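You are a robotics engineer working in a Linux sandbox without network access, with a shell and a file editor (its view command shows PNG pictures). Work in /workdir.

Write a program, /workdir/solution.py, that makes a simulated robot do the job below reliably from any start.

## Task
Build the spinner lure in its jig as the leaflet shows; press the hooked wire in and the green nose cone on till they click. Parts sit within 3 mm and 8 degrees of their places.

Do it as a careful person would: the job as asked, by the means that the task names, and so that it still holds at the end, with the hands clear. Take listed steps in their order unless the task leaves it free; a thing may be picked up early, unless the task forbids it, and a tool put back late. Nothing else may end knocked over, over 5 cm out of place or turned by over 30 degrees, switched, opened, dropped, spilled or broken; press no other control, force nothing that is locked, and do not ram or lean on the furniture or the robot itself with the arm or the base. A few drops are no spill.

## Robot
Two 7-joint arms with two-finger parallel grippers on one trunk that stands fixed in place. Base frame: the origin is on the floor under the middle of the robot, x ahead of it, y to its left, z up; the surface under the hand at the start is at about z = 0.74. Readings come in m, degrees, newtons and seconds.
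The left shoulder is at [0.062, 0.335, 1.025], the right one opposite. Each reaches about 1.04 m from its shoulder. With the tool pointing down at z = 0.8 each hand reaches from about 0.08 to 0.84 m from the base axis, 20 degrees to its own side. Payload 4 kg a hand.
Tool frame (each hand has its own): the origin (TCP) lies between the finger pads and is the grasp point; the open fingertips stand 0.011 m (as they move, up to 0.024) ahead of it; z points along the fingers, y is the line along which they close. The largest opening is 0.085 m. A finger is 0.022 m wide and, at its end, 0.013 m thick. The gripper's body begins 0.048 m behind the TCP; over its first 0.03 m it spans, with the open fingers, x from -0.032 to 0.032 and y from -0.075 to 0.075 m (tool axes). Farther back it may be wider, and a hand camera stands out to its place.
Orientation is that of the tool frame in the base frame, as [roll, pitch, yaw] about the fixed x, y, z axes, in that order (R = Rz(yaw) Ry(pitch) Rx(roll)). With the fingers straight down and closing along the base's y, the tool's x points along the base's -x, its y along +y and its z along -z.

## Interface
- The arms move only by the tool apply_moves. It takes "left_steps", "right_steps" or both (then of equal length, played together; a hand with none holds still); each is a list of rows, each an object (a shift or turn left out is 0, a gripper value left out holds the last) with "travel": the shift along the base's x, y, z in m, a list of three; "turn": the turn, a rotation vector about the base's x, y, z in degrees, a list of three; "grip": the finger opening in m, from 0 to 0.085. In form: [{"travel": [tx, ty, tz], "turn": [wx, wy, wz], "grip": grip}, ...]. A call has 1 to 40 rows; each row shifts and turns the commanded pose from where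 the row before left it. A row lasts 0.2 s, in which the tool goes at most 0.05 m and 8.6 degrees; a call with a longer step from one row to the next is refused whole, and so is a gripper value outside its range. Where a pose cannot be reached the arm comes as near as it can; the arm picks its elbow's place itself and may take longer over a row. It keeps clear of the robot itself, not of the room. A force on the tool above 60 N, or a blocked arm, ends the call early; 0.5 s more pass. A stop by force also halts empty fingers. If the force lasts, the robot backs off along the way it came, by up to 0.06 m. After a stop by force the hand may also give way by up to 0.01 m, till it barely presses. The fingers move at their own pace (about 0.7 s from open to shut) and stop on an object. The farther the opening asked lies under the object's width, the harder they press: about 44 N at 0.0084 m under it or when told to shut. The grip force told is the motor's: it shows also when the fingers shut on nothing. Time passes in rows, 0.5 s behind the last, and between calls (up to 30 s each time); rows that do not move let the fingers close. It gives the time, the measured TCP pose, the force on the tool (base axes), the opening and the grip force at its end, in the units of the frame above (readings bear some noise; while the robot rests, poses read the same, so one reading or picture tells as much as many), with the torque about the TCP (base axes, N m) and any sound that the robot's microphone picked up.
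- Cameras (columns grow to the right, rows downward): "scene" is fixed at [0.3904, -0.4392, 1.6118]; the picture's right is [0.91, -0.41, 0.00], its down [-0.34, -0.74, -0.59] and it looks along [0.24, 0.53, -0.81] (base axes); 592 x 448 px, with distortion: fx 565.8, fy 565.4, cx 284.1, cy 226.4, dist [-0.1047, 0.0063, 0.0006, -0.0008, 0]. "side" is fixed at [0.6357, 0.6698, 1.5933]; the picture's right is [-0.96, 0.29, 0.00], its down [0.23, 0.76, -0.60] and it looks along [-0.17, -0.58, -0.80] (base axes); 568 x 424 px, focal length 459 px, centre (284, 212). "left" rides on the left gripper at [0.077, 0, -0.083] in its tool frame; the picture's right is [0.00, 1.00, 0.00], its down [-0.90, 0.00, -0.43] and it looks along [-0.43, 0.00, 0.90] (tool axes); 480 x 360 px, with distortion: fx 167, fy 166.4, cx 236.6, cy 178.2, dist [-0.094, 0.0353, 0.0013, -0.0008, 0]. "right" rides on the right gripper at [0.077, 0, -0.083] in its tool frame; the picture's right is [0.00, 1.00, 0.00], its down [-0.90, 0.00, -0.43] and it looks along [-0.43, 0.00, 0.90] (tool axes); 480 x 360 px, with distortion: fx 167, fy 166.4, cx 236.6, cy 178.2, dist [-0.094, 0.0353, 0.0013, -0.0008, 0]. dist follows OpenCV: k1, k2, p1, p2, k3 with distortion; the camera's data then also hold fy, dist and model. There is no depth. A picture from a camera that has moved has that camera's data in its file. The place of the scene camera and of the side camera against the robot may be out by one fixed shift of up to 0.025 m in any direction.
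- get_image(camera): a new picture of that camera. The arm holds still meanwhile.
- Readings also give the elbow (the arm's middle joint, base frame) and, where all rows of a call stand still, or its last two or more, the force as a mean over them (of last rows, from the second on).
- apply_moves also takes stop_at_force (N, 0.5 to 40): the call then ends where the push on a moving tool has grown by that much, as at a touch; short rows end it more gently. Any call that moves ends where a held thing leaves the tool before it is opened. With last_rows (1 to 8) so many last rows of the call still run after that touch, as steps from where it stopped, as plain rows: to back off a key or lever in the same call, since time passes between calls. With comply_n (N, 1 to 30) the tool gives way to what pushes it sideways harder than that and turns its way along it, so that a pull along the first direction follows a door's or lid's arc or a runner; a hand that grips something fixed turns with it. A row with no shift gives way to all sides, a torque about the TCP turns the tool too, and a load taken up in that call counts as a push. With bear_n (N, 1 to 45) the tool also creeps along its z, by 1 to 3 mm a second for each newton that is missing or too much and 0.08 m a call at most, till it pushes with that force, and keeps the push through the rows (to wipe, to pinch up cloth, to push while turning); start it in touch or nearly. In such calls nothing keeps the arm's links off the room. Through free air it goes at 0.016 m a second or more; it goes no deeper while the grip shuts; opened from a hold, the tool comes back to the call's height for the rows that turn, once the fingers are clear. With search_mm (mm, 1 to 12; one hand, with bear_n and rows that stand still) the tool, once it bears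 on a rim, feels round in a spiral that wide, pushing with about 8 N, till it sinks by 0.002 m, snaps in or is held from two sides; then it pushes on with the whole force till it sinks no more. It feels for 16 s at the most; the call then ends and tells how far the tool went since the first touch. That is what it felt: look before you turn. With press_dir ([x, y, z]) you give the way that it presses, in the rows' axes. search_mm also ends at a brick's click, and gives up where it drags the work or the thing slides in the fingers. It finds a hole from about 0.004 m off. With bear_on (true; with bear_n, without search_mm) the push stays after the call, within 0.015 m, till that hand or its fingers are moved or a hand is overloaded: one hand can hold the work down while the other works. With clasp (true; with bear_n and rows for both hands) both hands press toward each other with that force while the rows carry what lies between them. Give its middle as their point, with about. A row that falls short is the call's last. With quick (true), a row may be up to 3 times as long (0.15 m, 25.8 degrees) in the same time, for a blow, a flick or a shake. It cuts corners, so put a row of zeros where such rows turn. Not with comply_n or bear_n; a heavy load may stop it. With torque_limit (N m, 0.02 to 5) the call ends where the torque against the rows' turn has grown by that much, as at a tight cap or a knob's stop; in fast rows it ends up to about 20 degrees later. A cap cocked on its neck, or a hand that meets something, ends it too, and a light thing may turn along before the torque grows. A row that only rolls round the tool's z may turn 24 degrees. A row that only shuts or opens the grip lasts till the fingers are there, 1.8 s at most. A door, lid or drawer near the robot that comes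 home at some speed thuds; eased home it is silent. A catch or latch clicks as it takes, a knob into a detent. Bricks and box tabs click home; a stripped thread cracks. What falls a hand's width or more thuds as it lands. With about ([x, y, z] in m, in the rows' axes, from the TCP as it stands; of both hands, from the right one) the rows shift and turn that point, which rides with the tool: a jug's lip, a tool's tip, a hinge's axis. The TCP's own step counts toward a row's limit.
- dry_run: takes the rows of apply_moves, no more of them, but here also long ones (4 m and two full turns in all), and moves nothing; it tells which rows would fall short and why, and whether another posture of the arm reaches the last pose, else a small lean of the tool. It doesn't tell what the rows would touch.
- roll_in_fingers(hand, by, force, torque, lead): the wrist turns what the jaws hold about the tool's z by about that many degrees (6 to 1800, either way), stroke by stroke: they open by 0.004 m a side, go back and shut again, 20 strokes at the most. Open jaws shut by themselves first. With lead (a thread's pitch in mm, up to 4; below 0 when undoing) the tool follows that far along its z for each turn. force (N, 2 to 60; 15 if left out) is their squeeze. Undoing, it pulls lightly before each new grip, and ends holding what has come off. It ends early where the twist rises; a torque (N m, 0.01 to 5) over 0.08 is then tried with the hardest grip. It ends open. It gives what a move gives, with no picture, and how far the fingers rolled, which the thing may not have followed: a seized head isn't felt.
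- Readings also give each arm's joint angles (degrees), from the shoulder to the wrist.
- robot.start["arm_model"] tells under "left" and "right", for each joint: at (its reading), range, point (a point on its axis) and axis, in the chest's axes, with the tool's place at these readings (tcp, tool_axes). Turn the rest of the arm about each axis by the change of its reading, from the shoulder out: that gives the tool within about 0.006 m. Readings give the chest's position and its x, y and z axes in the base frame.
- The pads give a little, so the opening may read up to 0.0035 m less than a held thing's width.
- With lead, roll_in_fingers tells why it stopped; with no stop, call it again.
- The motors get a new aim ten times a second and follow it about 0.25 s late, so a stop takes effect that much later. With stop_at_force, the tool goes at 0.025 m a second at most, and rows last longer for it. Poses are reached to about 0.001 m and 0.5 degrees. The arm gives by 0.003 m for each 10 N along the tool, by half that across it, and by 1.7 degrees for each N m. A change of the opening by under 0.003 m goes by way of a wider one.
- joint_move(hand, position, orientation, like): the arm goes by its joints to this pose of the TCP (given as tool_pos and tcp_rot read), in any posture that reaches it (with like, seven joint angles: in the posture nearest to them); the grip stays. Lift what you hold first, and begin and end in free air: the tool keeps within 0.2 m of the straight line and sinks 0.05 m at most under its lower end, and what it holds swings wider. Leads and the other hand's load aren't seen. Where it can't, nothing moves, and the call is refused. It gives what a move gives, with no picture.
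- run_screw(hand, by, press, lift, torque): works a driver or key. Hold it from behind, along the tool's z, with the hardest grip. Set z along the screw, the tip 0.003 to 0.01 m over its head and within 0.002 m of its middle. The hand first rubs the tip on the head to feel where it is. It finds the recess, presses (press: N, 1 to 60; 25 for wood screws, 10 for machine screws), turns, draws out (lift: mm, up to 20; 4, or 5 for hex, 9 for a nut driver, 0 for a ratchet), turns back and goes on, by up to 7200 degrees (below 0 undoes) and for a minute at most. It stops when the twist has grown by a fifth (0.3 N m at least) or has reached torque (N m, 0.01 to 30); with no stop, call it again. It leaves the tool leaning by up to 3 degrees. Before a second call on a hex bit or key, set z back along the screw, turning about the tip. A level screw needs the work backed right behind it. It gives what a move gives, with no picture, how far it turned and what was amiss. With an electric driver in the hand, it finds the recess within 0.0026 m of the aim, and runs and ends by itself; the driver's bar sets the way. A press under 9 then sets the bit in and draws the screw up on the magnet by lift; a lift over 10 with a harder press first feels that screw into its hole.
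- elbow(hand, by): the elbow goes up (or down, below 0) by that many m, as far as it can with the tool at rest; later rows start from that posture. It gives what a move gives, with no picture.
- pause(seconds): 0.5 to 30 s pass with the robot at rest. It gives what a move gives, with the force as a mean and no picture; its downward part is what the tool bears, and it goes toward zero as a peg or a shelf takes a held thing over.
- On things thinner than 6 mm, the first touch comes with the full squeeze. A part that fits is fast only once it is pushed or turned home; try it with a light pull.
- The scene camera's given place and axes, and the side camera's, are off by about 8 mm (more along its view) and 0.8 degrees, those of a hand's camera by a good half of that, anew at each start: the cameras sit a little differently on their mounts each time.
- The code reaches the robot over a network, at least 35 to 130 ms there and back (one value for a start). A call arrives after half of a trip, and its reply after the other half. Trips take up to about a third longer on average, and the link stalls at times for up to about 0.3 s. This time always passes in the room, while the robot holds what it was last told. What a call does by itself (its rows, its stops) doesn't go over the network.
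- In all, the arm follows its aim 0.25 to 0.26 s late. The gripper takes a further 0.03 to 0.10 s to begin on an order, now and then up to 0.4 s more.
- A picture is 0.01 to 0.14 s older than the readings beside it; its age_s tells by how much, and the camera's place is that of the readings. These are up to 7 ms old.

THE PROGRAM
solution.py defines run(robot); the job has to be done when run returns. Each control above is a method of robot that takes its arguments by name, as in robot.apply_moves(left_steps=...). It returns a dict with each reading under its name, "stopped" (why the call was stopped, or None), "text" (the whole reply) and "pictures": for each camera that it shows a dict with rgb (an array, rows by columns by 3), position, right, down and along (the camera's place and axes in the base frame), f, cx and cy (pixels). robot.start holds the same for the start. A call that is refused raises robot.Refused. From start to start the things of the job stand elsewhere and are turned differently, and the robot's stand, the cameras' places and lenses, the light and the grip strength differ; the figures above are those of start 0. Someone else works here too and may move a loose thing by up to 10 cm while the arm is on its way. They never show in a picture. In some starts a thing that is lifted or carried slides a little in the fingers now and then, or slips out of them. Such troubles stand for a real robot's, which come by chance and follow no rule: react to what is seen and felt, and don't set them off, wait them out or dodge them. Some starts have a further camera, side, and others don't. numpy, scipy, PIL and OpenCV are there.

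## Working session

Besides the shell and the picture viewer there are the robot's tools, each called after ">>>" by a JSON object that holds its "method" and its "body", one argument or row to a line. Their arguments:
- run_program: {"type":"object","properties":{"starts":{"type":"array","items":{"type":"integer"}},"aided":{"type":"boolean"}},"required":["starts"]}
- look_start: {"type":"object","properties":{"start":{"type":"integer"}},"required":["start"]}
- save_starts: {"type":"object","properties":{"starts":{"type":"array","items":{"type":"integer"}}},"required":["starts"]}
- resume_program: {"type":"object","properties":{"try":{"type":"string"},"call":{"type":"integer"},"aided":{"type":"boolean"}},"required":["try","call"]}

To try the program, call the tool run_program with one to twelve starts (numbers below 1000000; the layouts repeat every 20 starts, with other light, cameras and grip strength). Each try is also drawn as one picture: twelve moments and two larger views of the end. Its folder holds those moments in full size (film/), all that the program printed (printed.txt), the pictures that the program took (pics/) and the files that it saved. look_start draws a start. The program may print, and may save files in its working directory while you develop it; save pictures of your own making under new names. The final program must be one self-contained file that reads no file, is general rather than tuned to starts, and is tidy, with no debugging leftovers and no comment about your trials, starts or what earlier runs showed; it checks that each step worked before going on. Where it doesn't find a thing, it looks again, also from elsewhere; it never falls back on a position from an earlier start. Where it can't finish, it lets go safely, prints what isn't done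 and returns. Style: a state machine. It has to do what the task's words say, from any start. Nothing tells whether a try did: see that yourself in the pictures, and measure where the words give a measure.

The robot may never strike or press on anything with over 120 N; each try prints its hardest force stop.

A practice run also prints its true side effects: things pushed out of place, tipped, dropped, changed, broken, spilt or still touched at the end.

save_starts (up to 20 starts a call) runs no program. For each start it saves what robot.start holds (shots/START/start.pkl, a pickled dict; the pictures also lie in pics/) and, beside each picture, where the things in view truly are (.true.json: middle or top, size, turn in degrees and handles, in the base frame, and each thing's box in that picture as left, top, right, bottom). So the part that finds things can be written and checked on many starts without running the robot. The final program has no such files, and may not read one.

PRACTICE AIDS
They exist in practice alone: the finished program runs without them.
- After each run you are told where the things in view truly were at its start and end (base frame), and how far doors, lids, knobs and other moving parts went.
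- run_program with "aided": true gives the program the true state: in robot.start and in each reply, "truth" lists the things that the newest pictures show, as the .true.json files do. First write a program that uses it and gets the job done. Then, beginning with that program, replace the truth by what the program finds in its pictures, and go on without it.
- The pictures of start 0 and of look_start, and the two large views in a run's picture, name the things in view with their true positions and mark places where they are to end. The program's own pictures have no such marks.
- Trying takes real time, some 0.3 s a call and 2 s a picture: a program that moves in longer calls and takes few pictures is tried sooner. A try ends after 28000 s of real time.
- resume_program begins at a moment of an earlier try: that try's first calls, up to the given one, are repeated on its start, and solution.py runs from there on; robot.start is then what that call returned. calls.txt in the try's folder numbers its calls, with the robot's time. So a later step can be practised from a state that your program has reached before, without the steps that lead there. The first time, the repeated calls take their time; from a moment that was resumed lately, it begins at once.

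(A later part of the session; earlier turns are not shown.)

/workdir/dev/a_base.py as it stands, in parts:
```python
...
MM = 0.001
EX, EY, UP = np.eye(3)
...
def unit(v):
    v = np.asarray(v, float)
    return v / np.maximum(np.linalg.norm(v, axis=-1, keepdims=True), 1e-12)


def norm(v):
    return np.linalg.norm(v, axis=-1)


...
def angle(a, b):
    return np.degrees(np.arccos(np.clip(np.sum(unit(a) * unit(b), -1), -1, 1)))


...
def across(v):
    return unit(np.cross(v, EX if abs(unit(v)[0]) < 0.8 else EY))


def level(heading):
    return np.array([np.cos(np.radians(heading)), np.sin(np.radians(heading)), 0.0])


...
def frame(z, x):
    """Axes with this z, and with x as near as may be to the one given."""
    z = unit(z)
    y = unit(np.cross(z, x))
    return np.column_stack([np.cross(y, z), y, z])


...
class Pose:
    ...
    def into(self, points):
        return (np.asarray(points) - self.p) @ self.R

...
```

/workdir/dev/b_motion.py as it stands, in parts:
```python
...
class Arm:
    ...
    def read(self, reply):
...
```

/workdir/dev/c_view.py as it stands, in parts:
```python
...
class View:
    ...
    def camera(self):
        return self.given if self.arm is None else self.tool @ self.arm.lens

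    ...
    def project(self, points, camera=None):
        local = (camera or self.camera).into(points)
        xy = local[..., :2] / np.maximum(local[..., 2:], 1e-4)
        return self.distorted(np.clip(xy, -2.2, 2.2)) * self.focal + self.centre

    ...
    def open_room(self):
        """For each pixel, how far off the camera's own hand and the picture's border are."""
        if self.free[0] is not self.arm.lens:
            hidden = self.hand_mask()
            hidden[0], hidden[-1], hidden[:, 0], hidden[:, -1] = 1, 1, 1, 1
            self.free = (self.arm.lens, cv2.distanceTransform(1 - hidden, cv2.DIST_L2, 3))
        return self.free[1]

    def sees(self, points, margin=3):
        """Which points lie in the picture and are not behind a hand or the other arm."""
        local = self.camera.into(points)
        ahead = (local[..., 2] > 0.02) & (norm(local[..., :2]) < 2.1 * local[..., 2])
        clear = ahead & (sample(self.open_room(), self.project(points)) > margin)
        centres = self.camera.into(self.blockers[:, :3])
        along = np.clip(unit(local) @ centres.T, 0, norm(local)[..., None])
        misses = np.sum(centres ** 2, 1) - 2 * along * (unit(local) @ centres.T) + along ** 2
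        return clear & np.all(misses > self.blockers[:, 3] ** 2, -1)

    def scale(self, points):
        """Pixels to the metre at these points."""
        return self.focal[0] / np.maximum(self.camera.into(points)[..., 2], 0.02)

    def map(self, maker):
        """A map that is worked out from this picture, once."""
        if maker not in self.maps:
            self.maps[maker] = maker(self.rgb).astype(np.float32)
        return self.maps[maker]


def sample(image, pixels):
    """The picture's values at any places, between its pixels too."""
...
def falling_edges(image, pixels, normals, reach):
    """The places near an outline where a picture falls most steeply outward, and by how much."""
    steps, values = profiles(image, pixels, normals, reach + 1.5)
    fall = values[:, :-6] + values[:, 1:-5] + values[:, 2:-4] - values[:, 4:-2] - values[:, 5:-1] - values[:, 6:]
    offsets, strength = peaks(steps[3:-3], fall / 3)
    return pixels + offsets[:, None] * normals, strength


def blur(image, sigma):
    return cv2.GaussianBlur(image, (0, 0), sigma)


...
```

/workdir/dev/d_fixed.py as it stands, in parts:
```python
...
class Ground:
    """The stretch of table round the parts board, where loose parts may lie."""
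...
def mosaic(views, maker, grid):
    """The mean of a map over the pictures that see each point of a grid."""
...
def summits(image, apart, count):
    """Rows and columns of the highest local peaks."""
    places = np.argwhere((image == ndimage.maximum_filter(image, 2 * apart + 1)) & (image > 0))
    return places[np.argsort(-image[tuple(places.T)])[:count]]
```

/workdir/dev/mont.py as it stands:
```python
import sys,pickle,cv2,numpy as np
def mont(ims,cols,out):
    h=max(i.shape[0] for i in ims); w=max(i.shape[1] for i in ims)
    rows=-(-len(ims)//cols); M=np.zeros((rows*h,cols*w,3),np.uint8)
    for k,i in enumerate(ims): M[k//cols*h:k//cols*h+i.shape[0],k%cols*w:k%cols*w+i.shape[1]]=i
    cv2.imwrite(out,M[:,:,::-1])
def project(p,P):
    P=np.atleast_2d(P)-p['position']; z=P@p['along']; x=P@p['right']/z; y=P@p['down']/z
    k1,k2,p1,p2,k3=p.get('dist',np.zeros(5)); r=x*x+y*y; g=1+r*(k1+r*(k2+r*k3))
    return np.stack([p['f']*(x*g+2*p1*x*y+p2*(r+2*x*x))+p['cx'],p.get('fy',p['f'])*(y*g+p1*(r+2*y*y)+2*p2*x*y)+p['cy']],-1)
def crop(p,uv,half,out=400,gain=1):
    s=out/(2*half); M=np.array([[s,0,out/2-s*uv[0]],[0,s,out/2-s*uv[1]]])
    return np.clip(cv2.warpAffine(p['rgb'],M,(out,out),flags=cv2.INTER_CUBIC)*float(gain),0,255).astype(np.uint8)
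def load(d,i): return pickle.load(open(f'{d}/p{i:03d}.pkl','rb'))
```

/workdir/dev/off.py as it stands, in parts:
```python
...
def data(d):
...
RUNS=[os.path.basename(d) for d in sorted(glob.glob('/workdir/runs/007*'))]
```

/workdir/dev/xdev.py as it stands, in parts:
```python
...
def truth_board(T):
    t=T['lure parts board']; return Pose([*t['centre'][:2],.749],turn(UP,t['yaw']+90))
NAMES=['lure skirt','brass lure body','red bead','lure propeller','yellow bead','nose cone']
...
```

```bash
cd /workdir/dev; cat > f_parts.py <<'E'
# ------------------------------------------------------------ the round parts
# A part's frame has the origin at half its height and z along its bore, toward its top.

def sphere_directions(count):
    z = np.linspace(1, -1, count)
    around = 2.399963 * np.arange(count)
    return np.column_stack([np.sqrt(1 - z * z) * np.cos(around), np.sqrt(1 - z * z) * np.sin(around), z])


def ball_rings(diameter, height):
    return [(z + height / 2, np.sqrt(diameter ** 2 / 4 - z * z)) for z in np.linspace(-height / 2, height / 2, 11)]


class Part:
    """A kind of part: rings (height, radius) of its shape and its grip height in mm, and its colour."""

    def __init__(self, name, rings, grip, tint=None, hues=None, reversible=False):
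        self.name, self.tint, self.hues, self.reversible = name, tint, hues, reversible
        heights, self.radii = np.array(rings).T * MM
        self.half = heights[-1] / 2
        self.levels, self.grip = heights - self.half, grip * MM - self.half
        self.width = 2 * self.radii.max()
        self.reach = np.hypot(self.levels, self.radii).max()
        self.balls = np.array([[*level(a)[:2] * (r - 0.004), np.clip(z, 0.003 - self.half, self.half - 0.003), 0.004]
                               for z in np.linspace(-self.half, self.half, 5) for a in range(0, 360, 40)
                               for r in [np.interp(z * 0.85, self.levels, self.radii)]])

    def tinted(self, rgb):
        """Above 0 where the picture has this part's colour."""
        return rgb @ np.array(self.tint, np.float32)

    def coloured(self, rgb):
        smooth = blur(rgb, 0.6)
        hue = (cv2.cvtColor(smooth, cv2.COLOR_RGB2HSV)[..., 0] + 60) % 360 - 60
        return (self.tinted(smooth) > 1.5) & (hue > self.hues[0]) & (hue < self.hues[1])

    def patches(self, rgb):
        mask = cv2.morphologyEx(self.coloured(rgb).astype(np.uint8), cv2.MORPH_CLOSE, np.ones((3, 3)))
        return ndimage.label(ndimage.binary_fill_holes(mask))[0]

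    def extent(self, slopes):
        """How far the part reaches along directions whose parts along its bore are given."""
        slopes = slopes[..., None]
        return (self.levels * slopes + self.radii * np.sqrt(np.clip(1 - slopes ** 2, 0, 1))).max(-1)


REDDISH, YELLOWISH, GREENISH = (0.8, -1.25, 0), (0.2, 0.27, -1), (-0.85, 1, -0.4)
SKIRT = Part("orange skirt", [(0, 13.2), (3, 13.2), (10, 11.8), (18, 9.6), (26, 7.2)], 7, REDDISH, (12, 31))
BODY = Part("brass body", [(0, 7.6), (4, 8.9), (9, 9.4), (15, 9.1), (22, 7.9), (28, 6.0)], 11, YELLOWISH, (29, 65))
RED_BEAD = Part("red bead", ball_rings(18, 15), 7.5, REDDISH, (-25, 12), reversible=True)
PROPELLER = Part("propeller", [(0, 6), (14, 6)], 7, reversible=True)
YELLOW_BEAD = Part("yellow bead", ball_rings(16, 13), 6.5, YELLOWISH, (33, 65), reversible=True)
CONE = Part("nose cone", [(0, 7.2), (11, 7.3), (15, 6.3), (18, 4.9), (21, 3.0)], 7, GREENISH, (80, 170))
PARTS = [SKIRT, BODY, RED_BEAD, PROPELLER, YELLOW_BEAD, CONE]
AXES = sphere_directions(700)


def touching_planes(view, part, near):
    """Planes through the camera that touch the part's outline: normals, offsets and pixels to the metre."""
    if not view.sees(near[None], 0, solid=False)[0]:
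        return None
    patches, scale = view.map(part.patches), view.scale(near)
    rays = np.array([level(a)[:2] for a in range(0, 360, 6)])
    inside = np.round(view.project(near) + np.vstack([rays * r * part.reach * scale for r in (0.2, 0.5, 0.8)]))
    counts = np.bincount(sample(patches, inside).astype(int))[1:]
    if counts.sum() < 15:
        return None
    patch = (patches == counts.argmax() + 1).astype(np.uint8)
    hull = cv2.convexHull(cv2.findNonZero(patch))
    cv2.fillConvexPoly(patch, hull, 1)
    middle = np.argwhere(patch).mean(0)[::-1]
    steps = np.arange(0, 2.5 * part.reach * scale, 0.25)
    length = 0.25 * sample(patch.astype(np.float32), middle + steps[:, None] * rays[:, None]).sum(1)
    edges, strength = falling_edges(view.map(part.tinted), middle + (length[:, None] + 0.4) * rays, rays, 2)
    length = ndimage.gaussian_filter1d(ndimage.median_filter(norm(edges - middle), 3, mode="wrap"), 0.8, mode="wrap")
    edges = middle + length[:, None] * rays
    spots = view.camera.p + view.rays(edges) * norm(near - view.camera.p)
    good = view.sees(spots, 1, solid=False) & (strength > 0.25 * np.median(strength))
    good = ndimage.minimum_filter1d(good, 3, mode="wrap")
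    outward = rays[::2]
    farthest = (outward @ edges.T).argmax(1)
    outward, marks = outward[good[farthest]], edges[farthest[good[farthest]]]
    normals = unit(np.cross(view.rays(marks + outward[:, ::-1] * [-1, 1]), view.rays(marks)))
    return normals, normals @ view.camera.p, np.full(len(normals), scale)


def bore_evidence(view, part, middles, axes):
    """How plainly a picture shows the bore's mouth, or the cone's eye, where each pose has it."""
    toward = unit(view.camera.p - middles)
    facing = np.sum(axes * toward, 1)
    up = facing > 0
    rise = np.where(up, part.half + 0.003 if part is CONE else part.half - 0.001, 0.001 - part.half)
    mouths = view.project(middles + axes * rise[:, None])
    ring = np.array([level(a)[:2] for a in range(0, 360, 45)]) * view.scale(middles[0])
    tinted = view.map(part.tinted)
    typical = np.percentile(sample(tinted, view.project(middles[0]) + np.vstack([ring * 0.003, ring * 0.005])), 70)
    colour = np.clip(sample(tinted, mouths[:, None] + np.vstack([ring * 0.001, ring * 0.002, ring * 0.0045]))
                     / max(typical, 3), 0, 1.2)
    return (colour[:, 16:].mean(1) - colour[:, :16].mean(1)) * np.clip(np.abs(facing) * 3 - 1.5, 0, 1)


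def fit_round(views, part, guess, slack, firmness=0.0):
    """A round part's pose from its outlines and bore, and the share of the outlines that agrees.

    slack is how far the guess may be off along its axes. With no firmness the part may lie
    any way, and upright is likeliest; else its bore keeps near that of the guess.
    """
    found = [(view, touching_planes(view, part, guess.p)) for view in views]
    found = [(view, planes) for view, planes in found if planes is not None and len(planes[0]) >= 8]
    if not found:
        return guess, 0.0
    normals, offsets, scales = (np.concatenate(a) for a in zip(*(planes for _, planes in found)))
    J = np.column_stack([normals * scales[:, None], np.ones(len(scales))])
    prior = np.zeros((4, 4))
    prior[:3, :3], prior[3, 3] = guess.R @ np.diag(1 / np.square(slack * np.ones(3))) @ guess.R.T, 10

    def judged(axes):
        wanted = (offsets - normals @ guess.p - part.extent(axes @ normals.T)) * scales
        trust = np.ones_like(wanted)
        for width in (2.0, 0.8, 0.5, 0.5):
            weighted = trust[:, :, None] * J
            x = np.linalg.solve(weighted.transpose(0, 2, 1) @ J + prior, (wanted[:, None] @ weighted)[:, 0, :, None])[..., 0]
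            error = wanted - x @ J.T
            trust = 1 / (1 + (error / width) ** 2)
        middles = guess.p + x[:, :3]
        cost = 0.25 * np.sum(np.log1p((error / 0.5) ** 2), 1) + np.sum(x @ prior * x, 1)
        cost -= BORE * sum(np.minimum(view.scale(guess.p) / 1000, 1.5) ** 2 * bore_evidence(view, part, middles, axes)
                        for view, _ in found)
        cost += firmness * (angle(axes, guess.z) / 10) ** 2
        return cost, middles, np.mean(np.abs(error) < 0.7, 1)

    axes = np.vstack([guess.z, AXES[AXES @ guess.z > (0.6 if firmness else -0.05 if part.reversible else -2)]])
    for spread in (0.08, 0.025, 0):
        cost, middles, shares = judged(axes)
        best = cost.argmin()
        axes = unit(axes[best] + spread * np.vstack([np.zeros(3), AXES[::5] * np.linspace(0.2, 1, 7).repeat(20)[::-1, None]]))
    pose, share = Pose(middles[best], frame(axes[0], guess.x if angle(axes[0], guess.z) < 60 else across(axes[0]))), shares[best]
    if not firmness:
        plain, middles, shares = judged(UP[None])
        DEBUG.append((plain[0] - cost[best], angle(pose.z, UP), len(found)))
        if plain[0] < cost[best] + 0.5 + 0.25 * len(found):
            pose, share = Pose(middles[0]), shares[0]
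    return pose, share * len(found) / max(len(found), sum(view.sees(pose.p[None], 8)[0] for view in views))
BORE=4
DEBUG=[]


def find_round(views, part, ground):
    """The places where the part may lie, each with a measure of how well it fits, the best first."""
    grid = ground.grid(0.015)
    spots = blur(mosaic(views, part.coloured, grid), 3)
    results = []
    for row, column in summits(spots, 8, 4):
        if spots[row, column] > 0.1:
            pose, share = fit_round(views, part, Pose(grid[row, column]), 0.015)
            if share and -0.002 < pose.p[2] - ground.table_z - 0.005 < 0.03:
                results.append((pose, share))
    return sorted(results, key=lambda result: -result[1])


E
python3 - <<'E'
s=open('c_view.py').read()
old=s[s.index('    def sees(self'):s.index('    def scale(self')]
s=s.replace(old,'''    def sees(self, points, margin=3, solid=True):
        """Which points lie in the picture and are not behind its hand, nor (if solid) behind the other arm."""
        local = self.camera.into(points)
        ahead = (local[..., 2] > 0.02) & (norm(local[..., :2]) < 2.1 * local[..., 2])
        clear = ahead & (sample(self.open_room(), self.project(points)) > margin)
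        if solid:
            centres = self.camera.into(self.blockers[:, :3])
            nearest = unit(local) @ centres.T
            along = np.clip(nearest, 0, norm(local)[..., None])
            clear &= np.all(np.sum(centres ** 2, 1) - 2 * along * nearest + along ** 2 > self.blockers[:, 3] ** 2, -1)
        return clear

''')
open('c_view.py','w').write(s)
E
cat >> xdev.py <<'E'
BYNAME=dict(zip(NAMES,PARTS))
def truth_part(T,n):
    t=T[n]; c=np.array(t['centre'])
    if n=='nose cone' and t['tilt']<10: c=c-.003*UP
    return c
def part_error(P,T,n):
    return '%s tilt %.0f/%d'%(np.round((P.p-truth_part(T,n))*1000,1),angle(P.z,UP),T[n]['tilt'])
E
cat > /tmp/t.py <<'E'
exec(open('off.py').read())
for d in RUNS:
    V=data(d); T=V[10].truth; G=Ground(truth_board(T),.74); S=[v for v in V if v.tag=='survey']
    for n,part in BYNAME.items():
        if part is PROPELLER: continue
        t0=time.time(); r=find_round(S,part,G); t1=time.time()-t0
        s='%s %-6s %.1fs '%(d[-2:],n.split()[-2][:6] if 'bead' in n else n.split()[-1],t1)+' '.join('%.2f'%x[1] for x in r).ljust(15)
        if r: s+=part_error(r[0][0],T,n).ljust(32)
        C=[v for v in V if v.tag==n]; T2=C[-1].truth; DEBUG.clear()
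        P,sh=fit_round(C+(S if T2[n]==T[n] else []),part,Pose(truth_part(T2,n)),.005)
        print(s,'| %.2f'%sh,part_error(P,T2,n).ljust(32),np.round(DEBUG[-1],1))
E
time python3 /tmp/t.py
```

```text
20 skirt  0.8s 1.00           [-0.3  0.4 -1.1] tilt 0/0        | 0.95 [-0.2  0.3 -1.1] tilt 0/0        [0.7 1.8 6. ]
20 body   0.5s 0.95 0.82      [-0.2  0.8  1.1] tilt 0/0        | 0.88 [-0.1  0.3  0.8] tilt 2/0        [2.7 2.4 6. ]
20 red    0.4s 1.00           [-0.7 -0.   0.7] tilt 32/180     | 0.98 [-0.4 -0.4  1. ] tilt 0/180      [ 1.2 12.1  5. ]
20 yellow 0.5s 0.95 0.64      [-0.6  0.2  0.7] tilt 40/0       | 0.94 [-0.5  0.2  0.4] tilt 0/0        [ 1.5 10.9  6. ]
20 cone   0.5s 0.92           [-0.2  0.3 -0.1] tilt 4/0        | 0.92 [ 0.2  0.5 -0.2] tilt 0/0        [1.  2.2 5. ]
22 skirt  0.4s 1.00           [-0.4 -0.9  0.4] tilt 4/0        | 0.96 [-0.3 -0.5 -0.1] tilt 3/0        [2.6 2.6 6. ]
22 body   0.4s 0.96 0.84      [0.4 0.2 0.7] tilt 2/0           | 0.88 [0.2 0.1 0.8] tilt 2/0           [2.1 1.7 6. ]
22 red    0.4s 1.00           [-0.4  0.9  1.5] tilt 0/0        | 1.00 [-0.2  0.6  1.2] tilt 0/0        [0.3 5.5 5. ]
22 yellow 0.4s 1.00 0.55      [-1.   0.3  1.6] tilt 34/0       | 0.96 [-0.6 -0.4  0.9] tilt 0/0        [0.7 8.4 5. ]
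22 cone   0.5s 0.94           [-0.3  0.2 -0.2] tilt 0/0        | 0.93 [-0.4  0.3 -0.1] tilt 0/0        [1.2 2.1 6. ]
23 skirt  0.4s 1.00           [0.2 1.4 2.5] tilt 8/0           | 0.96 [-0.3 -0.5 -0.2] tilt 0/0        [0.2 0.6 6. ]
23 body   0.4s 0.95 0.76      [-0.3  0.1  1.1] tilt 8/0        | 1.00 [-0.7 -0.2  0.4] tilt 0/0        [1.3 1.7 6. ]
23 red    0.3s 1.00           [ 0.2 -0.2  1.5] tilt 45/0       | 0.98 [-0.1 -0.1  1.6] tilt 0/0        [0.  0.1 5. ]
23 yellow 0.4s 1.00 0.41      [-0.4  0.2  1.2] tilt 67/0       | 1.00 [-0.5  0.   0.9] tilt 68/0       [ 3.6 67.6  5. ]
23 cone   0.4s 0.98           [ 0.3 -0.   1.2] tilt 11/0       | 0.96 [-0.3 -0.1  0.9] tilt 3/0        [2.2 2.9 6. ]
25 skirt  0.4s 0.98           [ 0.5  0.1 -0.3] tilt 4/0        | 0.97 [0.6 0.1 0.1] tilt 4/0           [7.5 4.1 7. ]
25 body   0.4s 1.00           [-0.4  1.   1.4] tilt 5/0        | 0.94 [-0.   0.1  0.2] tilt 0/0        [0.5 1.  4. ]
25 red    0.4s 1.00           [-0.7  0.6  1.7] tilt 56/0       | 0.98 [-0.4 -0.2  1. ] tilt 0/0        [0.2 2.5 6. ]
25 yellow 0.5s 1.00 0.39      [-0.2 -0.  -0.5] tilt 64/0       | 0.94 [ 0.4 -0.   0.7] tilt 0/0        [ 1.2 12.   4. ]
25 cone   0.5s 0.94           [-0.1  0.3 -0.3] tilt 8/0        | 0.87 [0.  0.4 0.5] tilt 0/0           [0.1 0.6 6. ]
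27 skirt  0.4s 1.00           [-0.6 -0.5  0.1] tilt 4/0        | 0.50 [-1.2  0.5  1.5] tilt 0/0        [0.  0.5 1. ]
27 body   0.4s 1.00 0.74      [ 0.1 -0.2  0.6] tilt 3/0        | 0.99 [ 0.2 -0.   0.5] tilt 0/0        [0.8 1.2 5. ]
27 red    0.4s 1.00           [-0.1  0.2  1.6] tilt 29/0       | 1.00 [-0.1  0.2  1.2] tilt 0/0        [ 1.5 16.6  7. ]
27 yellow 0.4s 0.92 0.52      [-0.1  0.2  1.3] tilt 33/0       | 0.94 [-0.2  0.2  1.2] tilt 75/0       [ 4.1 75.4  7. ]
27 cone   0.4s 0.93 0.67      [0.1 0.1 0.6] tilt 6/0           | 0.93 [-0.1 -0.   0.5] tilt 0/0        [0.4 1.1 6. ]
28 skirt  0.4s 0.81           [1.1 0.8 0.5] tilt 8/0           | 0.85 [ 0.1 -0.1 -1.2] tilt 3/0        [3.6 3.1 7. ]
28 body   0.4s 0.92 0.82      [-0.  -0.4 -4.1] tilt 173/0      | 0.93 [-0.1 -0.5 -0.3] tilt 0/0        [  1.1 177.7   4. ]
28 red    0.4s 1.00           [-0.1  0.   0.6] tilt 50/0       | 1.00 [-0.1 -0.1  0.7] tilt 0/0        [0.4 8.4 5. ]
28 yellow 0.5s 0.95 0.63      [-0.2  0.1  0. ] tilt 50/0       | 0.95 [-0.2  0.1  0.2] tilt 50/0       [ 4.1 49.8  6. ]
28 cone   0.4s 0.98           [ 0.1  0.  -0.8] tilt 8/0        | 0.90 [-0.   0.  -0.1] tilt 0/0        [1.3 2.5 5. ]
29 skirt  0.4s 0.99           [ 0.3 -0.3 -0.6] tilt 29/29      | 0.97 [ 0.6 -0.3 -0.3] tilt 28/29      [57.4 28.2  6. ]
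29 body   0.5s 0.92           [-0.6  0.2 -2.8] tilt 174/0      | 0.91 [-0.4  0.2  0.1] tilt 3/0        [2.7 2.7 7. ]
29 red    0.4s 1.00           [-0.4  0.6  1.3] tilt 32/0       | 1.00 [-0.2  0.4  1.1] tilt 0/0        [ 0.5 10.   7. ]
29 yellow 0.4s 0.99 0.47      [0.1 0.3 0.1] tilt 49/0          | 0.98 [-0.2  0.5  0.6] tilt 0/0        [ 1.7 55.7  7. ]
29 cone   0.4s 0.95           [-0.3  0.4 -0.3] tilt 4/0        | 0.90 [-0.1  0.5 -0.3] tilt 0/0        [1.  1.5 6. ]
31 skirt  0.4s 0.99           [-0.1  0.2 -2.1] tilt 0/0        | 0.97 [-0.5  0.3 -1.5] tilt 2/0        [1.8 2.1 5. ]
31 body   0.4s 0.96           [-0.2  0.5 -4.1] tilt 173/0      | 0.97 [-0.6  0.3 -1.6] tilt 4/0        [3.3 4.3 4. ]
31 red    0.4s 1.00           [ 0.   0.1 -1.3] tilt 51/4       | 1.00 [ 0.   0.1 -1.1] tilt 32/4       [ 3.7 31.6  6. ]
31 yellow 0.4s 0.88 0.43      [ 0.3 -1.  -3. ] tilt 58/45      | 0.83 [ 0.1 -0.4 -2. ] tilt 57/45      [ 4.2 57.3  6. ]
31 cone   0.4s 0.97           [-0.4  0.  -1.6] tilt 7/0        | 0.91 [-0.4  0.  -0.6] tilt 0/0        [1.4 2.7 6. ]
34 skirt  0.4s 0.99           [ 1.  -0.4  1.1] tilt 7/0        | 0.99 [ 0.9 -0.6  0.8] tilt 7/0        [6.6 6.7 4. ]
34 body   0.4s 0.95 0.81      [-0.  -0.5 -3.5] tilt 176/0      | 0.84 [-0.3 -0.2  0.4] tilt 0/0        [  1.3 178.3   4. ]
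34 red    0.3s 1.00           [-0.8  0.4  1.4] tilt 0/0        | 1.00 [-0.5  0.5  0.9] tilt 0/0        [0.2 4.3 5. ]
34 yellow 0.4s 0.89 0.62      [-0.1  0.   1.6] tilt 43/0       | 0.88 [ 0.  -0.1  1.4] tilt 81/0       [ 4.3 80.5  6. ]
34 cone   0.4s 1.00 0.91      [ 144.8 -424.2  -13.2] tilt 49/0 | 0.74 [0.  0.5 0.3] tilt 0/0           [0.2 1.1 5. ]
36 skirt  0.4s 0.97           [1.4 0.5 0.9] tilt 8/0           | 0.97 [2.  0.6 1.7] tilt 8/0           [7.6 8.4 4. ]
36 body   0.6s 1.00 0.82      [ 0.5 -0.1  0.3] tilt 0/0        | 0.96 [ 0.6 -0.2  0.1] tilt 0/0        [0.7 1.1 6. ]
36 red    0.4s 1.00           [-0.9  0.4  0.9] tilt 79/180     | 1.00 [-0.5  0.3  1.4] tilt 74/180     [ 1.5 73.7  3. ]
36 yellow 0.5s 0.93 0.31      [-0.  -0.2  0.2] tilt 71/0       | 0.93 [-0.1 -0.   0.5] tilt 67/0       [ 2.7 67.   6. ]
36 cone   0.5s 0.97           [-0.3 -1.6 -8.3] tilt 167/0      | 0.88 [-0.3 -0.7 -7.4] tilt 173/0      [  2.2 173.4   6. ]
38 skirt  0.4s 1.00           [-0.1  1.2  0.9] tilt 8/0        | 0.98 [-0.5  0.1 -0.4] tilt 4/0        [3.  3.7 6. ]
38 body   0.5s 1.00 0.54      [-0.5  0.4  0.6] tilt 3/0        | 0.99 [-0.3  0.2 -0.1] tilt 2/0        [2.2 1.9 5. ]
38 red    0.3s 0.98           [ 0.  -0.8 -0.8] tilt 32/136     | 0.99 [ 0.2 -0.5 -0.7] tilt 19/136     [ 3.6 19.1  5. ]
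38 yellow 0.4s 0.87 0.58      [-0.4 -0.1  0.9] tilt 39/0       | 0.89 [ 0.  -0.   0.7] tilt 0/0        [ 1.4 17.1  7. ]
38 cone   0.4s 0.91           [-0.8 -0.2  0.1] tilt 0/0        | 0.84 [-0.6 -0.   0.5] tilt 0/0        [0.3 1.  6. ]
39 skirt  0.4s 0.81           [1.4 6.  6.8] tilt 21/0          | 0.78 [0.2 0.7 0.3] tilt 0/0           [1.5 2.2 6. ]
39 body   0.5s 0.93 0.79      [0.1 0.3 2.2] tilt 3/0           | 0.92 [0.1 0.3 1.7] tilt 2/0           [2.5 2.3 6. ]
39 red    0.4s 1.00           [0.  0.5 1.9] tilt 45/0          | 1.00 [0.2 0.2 1.5] tilt 0/0           [0.1 2.5 6. ]
39 yellow 0.4s 0.89 0.68      [-0.5  0.   0.4] tilt 48/0       | 0.87 [-0.3  0.2  0.7] tilt 0/0        [ 1.5 77.7  6. ]
39 cone   0.4s 1.00 0.97      [ 469.  -232.7   -0.6] tilt 56/0 | 0.91 [0.1 0.3 0.4] tilt 0/0           [1.3 2.2 5. ]
real	0m33.317s
user	0m30.844s
sys	0m3.089s
```

```bash
cd /workdir/dev; ls -la; cat build.sh; wc -l *.py
```

```text
total 132
drwxr-xr-x 2 agent agent  4096 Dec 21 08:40 .
drwxr-xr-x 9 agent agent  4096 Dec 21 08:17 ..
-rw-r--r-- 1 agent agent  2922 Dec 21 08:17 a_base.py
-rw-r--r-- 1 agent agent 14876 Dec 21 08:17 b_motion.py
-rw-r--r-- 1 agent agent    92 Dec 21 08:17 build.sh
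-rw-r--r-- 1 agent agent  9200 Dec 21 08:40 c_view.py
-rw-r--r-- 1 agent agent  3323 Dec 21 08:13 d_fixed.py
-rw-r--r-- 1 agent agent  1624 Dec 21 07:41 e1.py
-rw-r--r-- 1 agent agent  1501 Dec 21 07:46 e2.py
-rw-r--r-- 1 agent agent  1099 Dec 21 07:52 e3.py
-rw-r--r-- 1 agent agent  1133 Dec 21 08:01 e4.py
-rw-r--r-- 1 agent agent  4278 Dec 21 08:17 e5.py
-rw-r--r-- 1 agent agent  3255 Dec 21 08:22 e6.py
-rw-r--r-- 1 agent agent   967 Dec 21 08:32 e7.py
-rw-r--r-- 1 agent agent  6231 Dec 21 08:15 e_wire.py
-rw-r--r-- 1 agent agent  8821 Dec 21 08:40 f_parts.py
-rw-r--r-- 1 agent agent  3582 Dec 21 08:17 g_grasp.py
-rw-r--r-- 1 agent agent   922 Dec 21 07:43 mont.py
-rw-r--r-- 1 agent agent  2930 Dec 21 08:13 off.py
-rw-r--r-- 1 agent agent   961 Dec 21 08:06 t1.py.txt
-rw-r--r-- 1 agent agent  2785 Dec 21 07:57 t_cal.py.txt
-rw-r--r-- 1 agent agent  5927 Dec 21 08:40 xdev.py
-rw-r--r-- 1 agent agent  3932 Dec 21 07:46 xlib.py
cd /workdir/dev; cat [a-w]_*.py "$@" > ../solution.py; python3 -m py_compile ../solution.py
  116 a_base.py
  309 b_motion.py
  195 c_view.py
   74 d_fixed.py
   28 e1.py
   30 e2.py
   19 e3.py
   24 e4.py
   66 e5.py
   47 e6.py
   19 e7.py
  124 e_wire.py
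  160 f_parts.py
   79 g_grasp.py
   14 mont.py
   48 off.py
   97 xdev.py
   72 xlib.py
 1521 total
```

```bash
cd /workdir/dev; cat a_base.py b_motion.py
```

```text
import copy

import numpy as np
import cv2
from scipy import ndimage
from scipy.optimize import least_squares
from scipy.spatial.transform import Rotation

MM = 0.001
EX, EY, UP = np.eye(3)


class Trouble(Exception):
    """A step did not work; the state machine decides how to go on."""


# ------------------------------------------------------------------ geometry

def unit(v):
    v = np.asarray(v, float)
    return v / np.maximum(np.linalg.norm(v, axis=-1, keepdims=True), 1e-12)


def norm(v):
    return np.linalg.norm(v, axis=-1)


def turn(axis, degrees):
    return Rotation.from_rotvec(unit(axis) * np.radians(degrees)).as_matrix()


def rotvec(v):
    return cv2.Rodrigues(np.asarray(v, float))[0]


def turn_between(start, end):
    """The rotation vector, in degrees, that takes one orientation to another."""
    return Rotation.from_matrix(end @ start.T).as_rotvec(degrees=True)


def angle(a, b):
    return np.degrees(np.arccos(np.clip(np.sum(unit(a) * unit(b), -1), -1, 1)))


def swing(a, b):
    """The smallest rotation that takes direction a to direction b."""
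    axis = np.cross(a, b)
    return turn(axis if norm(axis) > 1e-9 else across(a), angle(a, b))


def across(v):
    return unit(np.cross(v, EX if abs(unit(v)[0]) < 0.8 else EY))


def level(heading):
    return np.array([np.cos(np.radians(heading)), np.sin(np.radians(heading)), 0.0])


def bearing(heading, slant):
    """The direction that leans from straight up toward a heading."""
    return level(heading) * np.sin(np.radians(slant)) + UP * np.cos(np.radians(slant))


def heading_of(v):
    return np.degrees(np.arctan2(v[1], v[0]))


def frame(z, x):
    """Axes with this z, and with x as near as may be to the one given."""
    z = unit(z)
    y = unit(np.cross(z, x))
    return np.column_stack([np.cross(y, z), y, z])


def leaning(heading, tilt):
    """Tool axes with the fingers leaning toward a heading and the camera on that side."""
    return turn(UP, heading) @ turn(EY, -tilt) @ np.diag([1.0, -1.0, -1.0])


class Pose:
    def __init__(self, p, R=None):
        self.p = np.array(p, float)
        self.R = np.eye(3) if R is None else np.array(R, float)

    def __matmul__(self, other):
        return Pose(self.out(other.p), self.R @ other.R)

    def inv(self):
        return Pose(-self.p @ self.R, self.R.T)

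    def out(self, points):
        return np.asarray(points) @ self.R.T + self.p

    def into(self, points):
        return (np.asarray(points) - self.p) @ self.R

    def moved(self, shift):
        return Pose(self.p + shift, self.R)

    def nudged(self, step):
        """Shifted and turned about its own origin, both along the outer axes."""
        return Pose(self.p + step[:3], rotvec(step[3:6]) @ self.R)

    @property
    def x(self):
        return self.R[:, 0]

    @property
    def y(self):
        return self.R[:, 1]

    @property
    def z(self):
        return self.R[:, 2]


# ---------------------------------------------------------------- kinematics

LENS = Pose([0.077, 0, -0.083], frame([-0.43, 0, 0.903], EY))
HAND_BALLS = np.array(
    [[0, y, -0.05, 0.027] for y in (-0.05, 0.05)]
    + [[0, y, -0.072, 0.036] for y in (-0.02, 0.02)]
    + [[0, 0, z, 0.047] for z in (-0.11, -0.15, -0.19, -0.23, -0.27)]
    + [[0.079, 0, -0.092, 0.024], [0.055, 0, -0.115, 0.018], [-0.058, 0, -0.10, 0.025]]
    + [[0.058, y, -0.165, 0.028] for y in (-0.028, 0.028)])


def tip_reach(gap):
    """How far the fingertips stand ahead of the TCP at an opening."""
    return np.interp(gap, [0, 0.02, 0.04, 0.06, 0.085], [0.024, 0.0235, 0.022, 0.0185, 0.011])


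def hand_balls(gap):
    """Balls (x, y, z, radius) in the tool frame that cover the hand."""
    fingers = [[0, side * (gap / 2 + out), tip_reach(gap) - back, radius]
               for side in (-1, 1)
               for back, out, radius in ((0.009, 0.005, 0.012), (0.027, 0.006, 0.013), (0.048, 0.012, 0.02))]
    return np.vstack([fingers, HAND_BALLS])


def spin(axis, angles):
    """Rotations by many angles (radians) about one axis."""
    k = np.cross(np.eye(3), axis)
    angles = np.asarray(angles)[..., None, None]
    return np.eye(3) + np.sin(angles) * k + (1 - np.cos(angles)) * (k @ k)


def zyz(R, sign):
    return (np.arctan2(sign * R[..., 1, 2], sign * R[..., 0, 2]),
            sign * np.arccos(np.clip(R[..., 2, 2], -1, 1)),
            np.arctan2(sign * R[..., 2, 1], -sign * R[..., 2, 0]))


class Kinematics:
    """One arm: where its links are at given joint angles, and which angles reach a pose."""

    def __init__(self, model, chest):
        self.at = np.array(model["at"])
        self.low, self.high = np.array(model["range"]).T
        self.points = chest.out(model["point"])
        self.axes = unit(np.array(model["axis"]) @ chest.R.T)
        x, _, z = np.array(model["tool_axes"])
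        self.tool = chest @ Pose(model["tcp"], frame(z, x))
        points, axes, tcp, R = (a[0] for a in self.forward(np.zeros(7)))
        self.signs = np.sign([a[2] if i % 2 == 0 else a[1] for i, a in enumerate(axes)])
        self.shoulder = np.array([*points[0, :2], points[1, 2]])
        self.upper, self.fore, self.hand = np.diff([*points[[1, 3, 5], 2], tcp[2]])
        self.upright = R

    def forward(self, q):
        q = np.atleast_2d(q)
        R, p = np.tile(np.eye(3), (len(q), 1, 1)), np.zeros((len(q), 3))
        points, axes = [], []
        for point, axis, change in zip(self.points, self.axes, np.radians(q - self.at).T):
            points.append(R @ point + p)
            axes.append(R @ axis)
            R = R @ spin(axis, change)
            p = points[-1] - R @ point
        return np.stack(points, 1), np.stack(axes, 1), R @ self.tool.p + p, R @ self.tool.R

    def pose(self, q):
        _, _, p, R = self.forward(q)
        return Pose(p[0], R[0])

    def balls(self, q, carried):
        """Balls that cover the arm and what it carries, for each row of joint angles."""
        points, _, p, R = self.forward(q)
        links = [points[:, a] + t * (points[:, a + 2] - points[:, a])
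                 for a in (1, 3) for t in (0.2, 0.4, 0.6, 0.8, 1.0)]
        centres = np.concatenate([p[:, None] + carried[:, :3] @ R.transpose(0, 2, 1), np.stack(links, 1)], 1)
        return centres, np.r_[carried[:, 3], np.full(len(links), 0.06)]

    def postures(self, pose):
        """Joint angles that about reach a pose, with a cost for each, the easiest first."""
        reach = pose.p - self.hand * pose.z - self.shoulder
        length = norm(reach)
        bend = (length ** 2 - self.upper ** 2 - self.fore ** 2) / (2 * self.upper * self.fore)
        if not -0.75 < bend < 0.92:
            return np.zeros((0, 7)), np.zeros(0)
        bend = np.arccos(bend)
        swivel = np.arange(-80.0, 81.0, 8.0)
        along = (self.upper ** 2 - self.fore ** 2 + length ** 2) / (2 * length)
        raised = spin(unit(reach), np.radians(swivel)) @ frame(reach, UP)[:, 0]
        elbow = along * unit(reach) + np.sqrt(self.upper ** 2 - along ** 2) * raised
        hinge = unit(np.cross(elbow, reach))
        upper = np.stack([np.cross(hinge, unit(elbow)), hinge, unit(elbow)], -1)
        wrist = (upper @ spin(EY, bend)).transpose(0, 2, 1) @ pose.R @ self.upright.T
        q = np.vstack([np.stack([*zyz(upper, 1), np.full(len(swivel), bend), *zyz(wrist, sign)], -1)
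                       for sign in (1, -1)])
        q = np.degrees(q) * self.signs
        margin = np.minimum(q - self.low, self.high - q)
        outward = -20 * np.sign(self.shoulder[1])
        cost = (np.sum(np.clip(1 - margin / 35, 0, None) ** 2, 1) * 3
                + 3 * np.clip(1 - np.abs(q[:, 5]) / 35, 0, None) ** 2
                + 2 * np.clip(1 - np.abs(q[:, 1]) / 20, 0, None) ** 2
                + ((np.tile(swivel, 2) - outward) / 60) ** 2)
        order = [i for i in np.argsort(cost) if margin[i].min() > 7]
        return q[order], cost[order]

    def refined(self, q, pose):
        """The joint angles near q that reach the pose exactly, or None."""
        q = np.array(q, float)
        for _ in range(12):
            points, axes, p, R = (a[0] for a in self.forward(q))
            error = np.r_[pose.p - p, 0.3 * np.radians(turn_between(R, pose.R))]
            if norm(error) < 0.3 * MM:
                return q if np.all((q > self.low + 3) & (q < self.high - 3)) else None
            J = np.vstack([np.cross(axes, p - points).T, 0.3 * axes.T])
            q += np.degrees(J.T @ np.linalg.solve(J @ J.T + 1e-4 * np.eye(6), error))
        return None


# ------------------------------------------------------------------ obstacles

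class Room:
    """What the arms have to keep clear of: the table, and boxes that stand on it."""

    def __init__(self, table_z):
        self.table_z = table_z
        self.boxes = {}

    def put(self, name, pose, size):
        self.boxes[name] = (pose, np.asarray(size) / 2)

    def distance(self, points, skip=()):
        least = points[..., 2] - self.table_z
        for name, (pose, half) in self.boxes.items():
            if name not in skip:
                over = np.abs(pose.into(points)) - half
                least = np.minimum(least, norm(np.maximum(over, 0)) + np.minimum(over.max(-1), 0))
        return least


# --------------------------------------------------------------------- motion

class Arm:
    """One arm with its gripper: planned moves, straight moves and the latest readings."""

    def __init__(self, robot, side, room):
        start = robot.start
        self.robot, self.side, self.room, self.other = robot, side, room, None
        chest = Pose(start["chest position"], np.array(start["chest axes"]).T)
        self.kin = Kinematics(start["arm_model"][side], chest)
        self.load = np.zeros((0, 4))
        self.lens = LENS
        self.read(start)
        self.aim = self.pose

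    def read(self, reply):
        side = self.side
        self.reply = reply
        self.pose = Pose(reply[side + "_tool_pos"],
                         Rotation.from_euler("xyz", reply[side + "_tcp_rot"], degrees=True).as_matrix())
        self.q = np.array(reply[side + "_joint angles"])
        self.gap = reply[side + "_finger_gap"]
        self.force = np.array(reply[side + "_wrist_force"])
        return reply

    def balls(self, q, gap=None):
        return self.kin.balls(q, np.vstack([hand_balls(self.gap if gap is None else gap), self.load]))

    def covered(self):
        """Balls (x, y, z, radius) that cover this arm and its hand where they now are."""
        centres, radii = self.kin.balls(self.q, hand_balls(self.gap))
        return np.column_stack([centres[0] + self.pose.p - self.kin.pose(self.q).p, radii])

    def clearance(self, q, skip=(), gap=None):
        """The room left round the arm at each row of joint angles."""
        centres, radii = self.balls(q, gap)
        others, other_radii = self.other.balls(self.other.q)
        to_arm = (norm(centres[:, :, None] - others[0]) - other_radii).min(-1) - 0.01
        to_post = norm(centres[..., :2] - [-0.02, 0]) - 0.06
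        return (np.minimum(self.room.distance(centres, skip), np.minimum(to_arm, to_post)) - radii).min(-1)

    def posture(self, pose, margin=0.008, near=None, gap=None):
        """The easiest free posture for a pose, and its cost; (None, inf) where there is none."""
        options, costs = self.kin.postures(pose)
        if near is not None and len(options):
            costs = costs + norm(options - near) / 120
        for i in np.argsort(costs)[:12]:
            q = self.kin.refined(options[i], pose)
            if q is not None and self.clearance(q, gap=gap)[0] > margin:
                return q, costs[i]
        return None, np.inf

    def way_is_free(self, start, end):
        steps = np.linspace(0, 1, 3 + int(np.abs(end - start).max() / 2))
        q = start + steps[:, None] * (end - start)
        free = self.clearance(q)
        tcp = self.kin.forward(q)[2]
        needed = np.minimum(free[0] + 0.1 * norm(tcp - tcp[0]), free[-1] + 0.1 * norm(tcp - tcp[-1])) - 0.003
        return bool(np.all(free > np.minimum(needed, 0.025)))

    def route(self, goal):
        """Joint angles to pass through on a free way to the goal."""
        if self.way_is_free(self.q, goal):
            return [goal]

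        def raised(q, rise):
            pose = self.kin.pose(q)
            inward = unit((self.kin.shoulder - pose.p) * [1, 1, 0])
            return self.kin.refined(q, pose.moved(rise * (UP + 0.4 * inward)))

        for rise in (0.04, 0.08, 0.14, 0.22):
            first, last = raised(self.q, rise), raised(goal, rise)
            for stops in ([raised((self.q + goal) / 2, rise)], [first], [last], [first, last]):
                if all(q is not None for q in stops) and self.route_is_free([*stops, goal]):
                    return [*stops, goal]
        random = np.random.default_rng(0)
        ends = [raised(q, 0.08) for q in (self.q, goal)]
        first, last = ([] if q is None else [q] for q in ends)
        for _ in range(150):
            via = self.q + random.uniform(0.2, 0.8) * (goal - self.q) + random.normal(0, 25, 7)
            via = np.clip(via, self.kin.low + 15, self.kin.high - 15)
            if self.clearance(via)[0] > 0.03 and self.route_is_free([*first, via, *last, goal]):
                return [*first, via, *last, goal]
        raise Trouble(f"the {self.side} arm has no free way")

    def route_is_free(self, stops):
        return all(self.way_is_free(a, b) for a, b in zip([self.q, *stops], stops))

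    def go(self, pose, q=None):
        """Go to a pose by the joints, along a way that is free."""
        if q is None:
            q, _ = self.posture(pose, near=self.q)
        if q is None:
            raise Trouble(f"the {self.side} arm does not reach {np.round(pose.p, 3)}")
        stops = self.route(q)
        for stop in stops:
            self.joint_leg(stop, pose if stop is stops[-1] else self.kin.pose(stop))

    def joint_leg(self, q, pose, depth=0):
        """One joint move, halved where the tool would stray far from a straight line."""
        tcp = self.kin.forward(self.q + np.linspace(0, 1, 9)[:, None] * (q - self.q))[2]
        strays = norm(tcp - np.linspace(tcp[0], tcp[-1], 9)).max() > 0.15
        sinks = tcp[:, 2].min() < min(tcp[0, 2], tcp[-1, 2]) - 0.035
        if depth >= 3 or not (strays or sinks):
            try:
                reply = self.read(self.robot.joint_move(
                    hand=self.side, position=pose.p.tolist(), like=q.tolist(),
                    orientation=Rotation.from_matrix(pose.R).as_euler("xyz", degrees=True).tolist()))
                self.aim = self.pose if reply["stopped"] else pose
                if norm(self.pose.p - pose.p) > 0.01:
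                    raise Trouble(f"the {self.side} arm was stopped: {reply['stopped']}")
                return
            except self.robot.Refused as refusal:
                if depth >= 3:
                    raise Trouble(f"the {self.side} arm's move was refused: {refusal}")
        middle = (self.q + q) / 2
        self.joint_leg(middle, self.kin.pose(middle), depth + 1)
        self.joint_leg(q, pose, depth + 1)

    def rows(self, rows, **options):
        return self.read(self.robot.apply_moves(**{self.side + "_steps": rows}, **options))

    def line(self, pose, step=0.03, **options):
        """Go straight to a pose. Tells whether the move was stopped on the way."""
        shift, rotation = pose.p - self.aim.p, turn_between(self.aim.R, pose.R)
        count = int(min(40, max(1, np.ceil(norm(shift) / step), np.ceil(norm(rotation) / 6))))
        reply = self.rows([{"travel": (shift / count).tolist(), "turn": (rotation / count).tolist()}] * count,
                          **options)
        arrived = not reply["stopped"] and norm(self.pose.p - pose.p) < 0.012
        self.aim = pose if arrived else self.pose
        return not arrived

    def shift(self, by, step=0.03, **options):
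        return self.line(self.aim.moved(by), step, **options)

    def settle(self, pose, within=0.4 * MM, tries=4):
        """Correct the aim till the tool is measured to be at a pose."""
        for _ in range(tries):
            rotation = turn_between(self.pose.R, pose.R)
            if norm(pose.p - self.pose.p) < within and norm(rotation) < 0.6:
                return
            self.line(self.aim.nudged([*(pose.p - self.pose.p), *np.radians(rotation) * (norm(rotation) > 0.3)]))

    def grip(self, opening):
        self.rows([{"grip": float(np.clip(opening, 0, 0.085))}])

    def look(self):
        self.view = View(self.robot.get_image(camera=self.side)["pictures"][self.side], self)
        return self.view

    def look_from(self, points, places, limit=8.0):
        """Take a picture of some points from one of the given places, or give None."""
        options, middle = [], np.mean(points, 0)
        for rank, place in enumerate(places):
            for heading in range(-180, 180, 20):
                for tilt in (0, 15, 30, 45, 60):
                    axes = leaning(heading, tilt)
                    tool = Pose(place - axes @ self.lens.p, axes)
                    aside = angle(middle - place, axes @ self.lens.z)
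                    if aside < 42 and self.view.from_tool(tool).sees(points, 8).all():
                        costs = self.kin.postures(tool)[1]
                        if len(costs):
                            options.append((costs[0] + (aside / 35) ** 2 + 0.3 * rank
                                            + norm(turn_between(self.pose.R, axes)) / 120, tool))
        for cost, tool in sorted(options, key=lambda option: option[0])[:25]:
            q, _ = self.posture(tool, 0.012, self.q)
            if q is not None and cost < limit:
                self.go(tool, q)
                return self.look()
        return None
```

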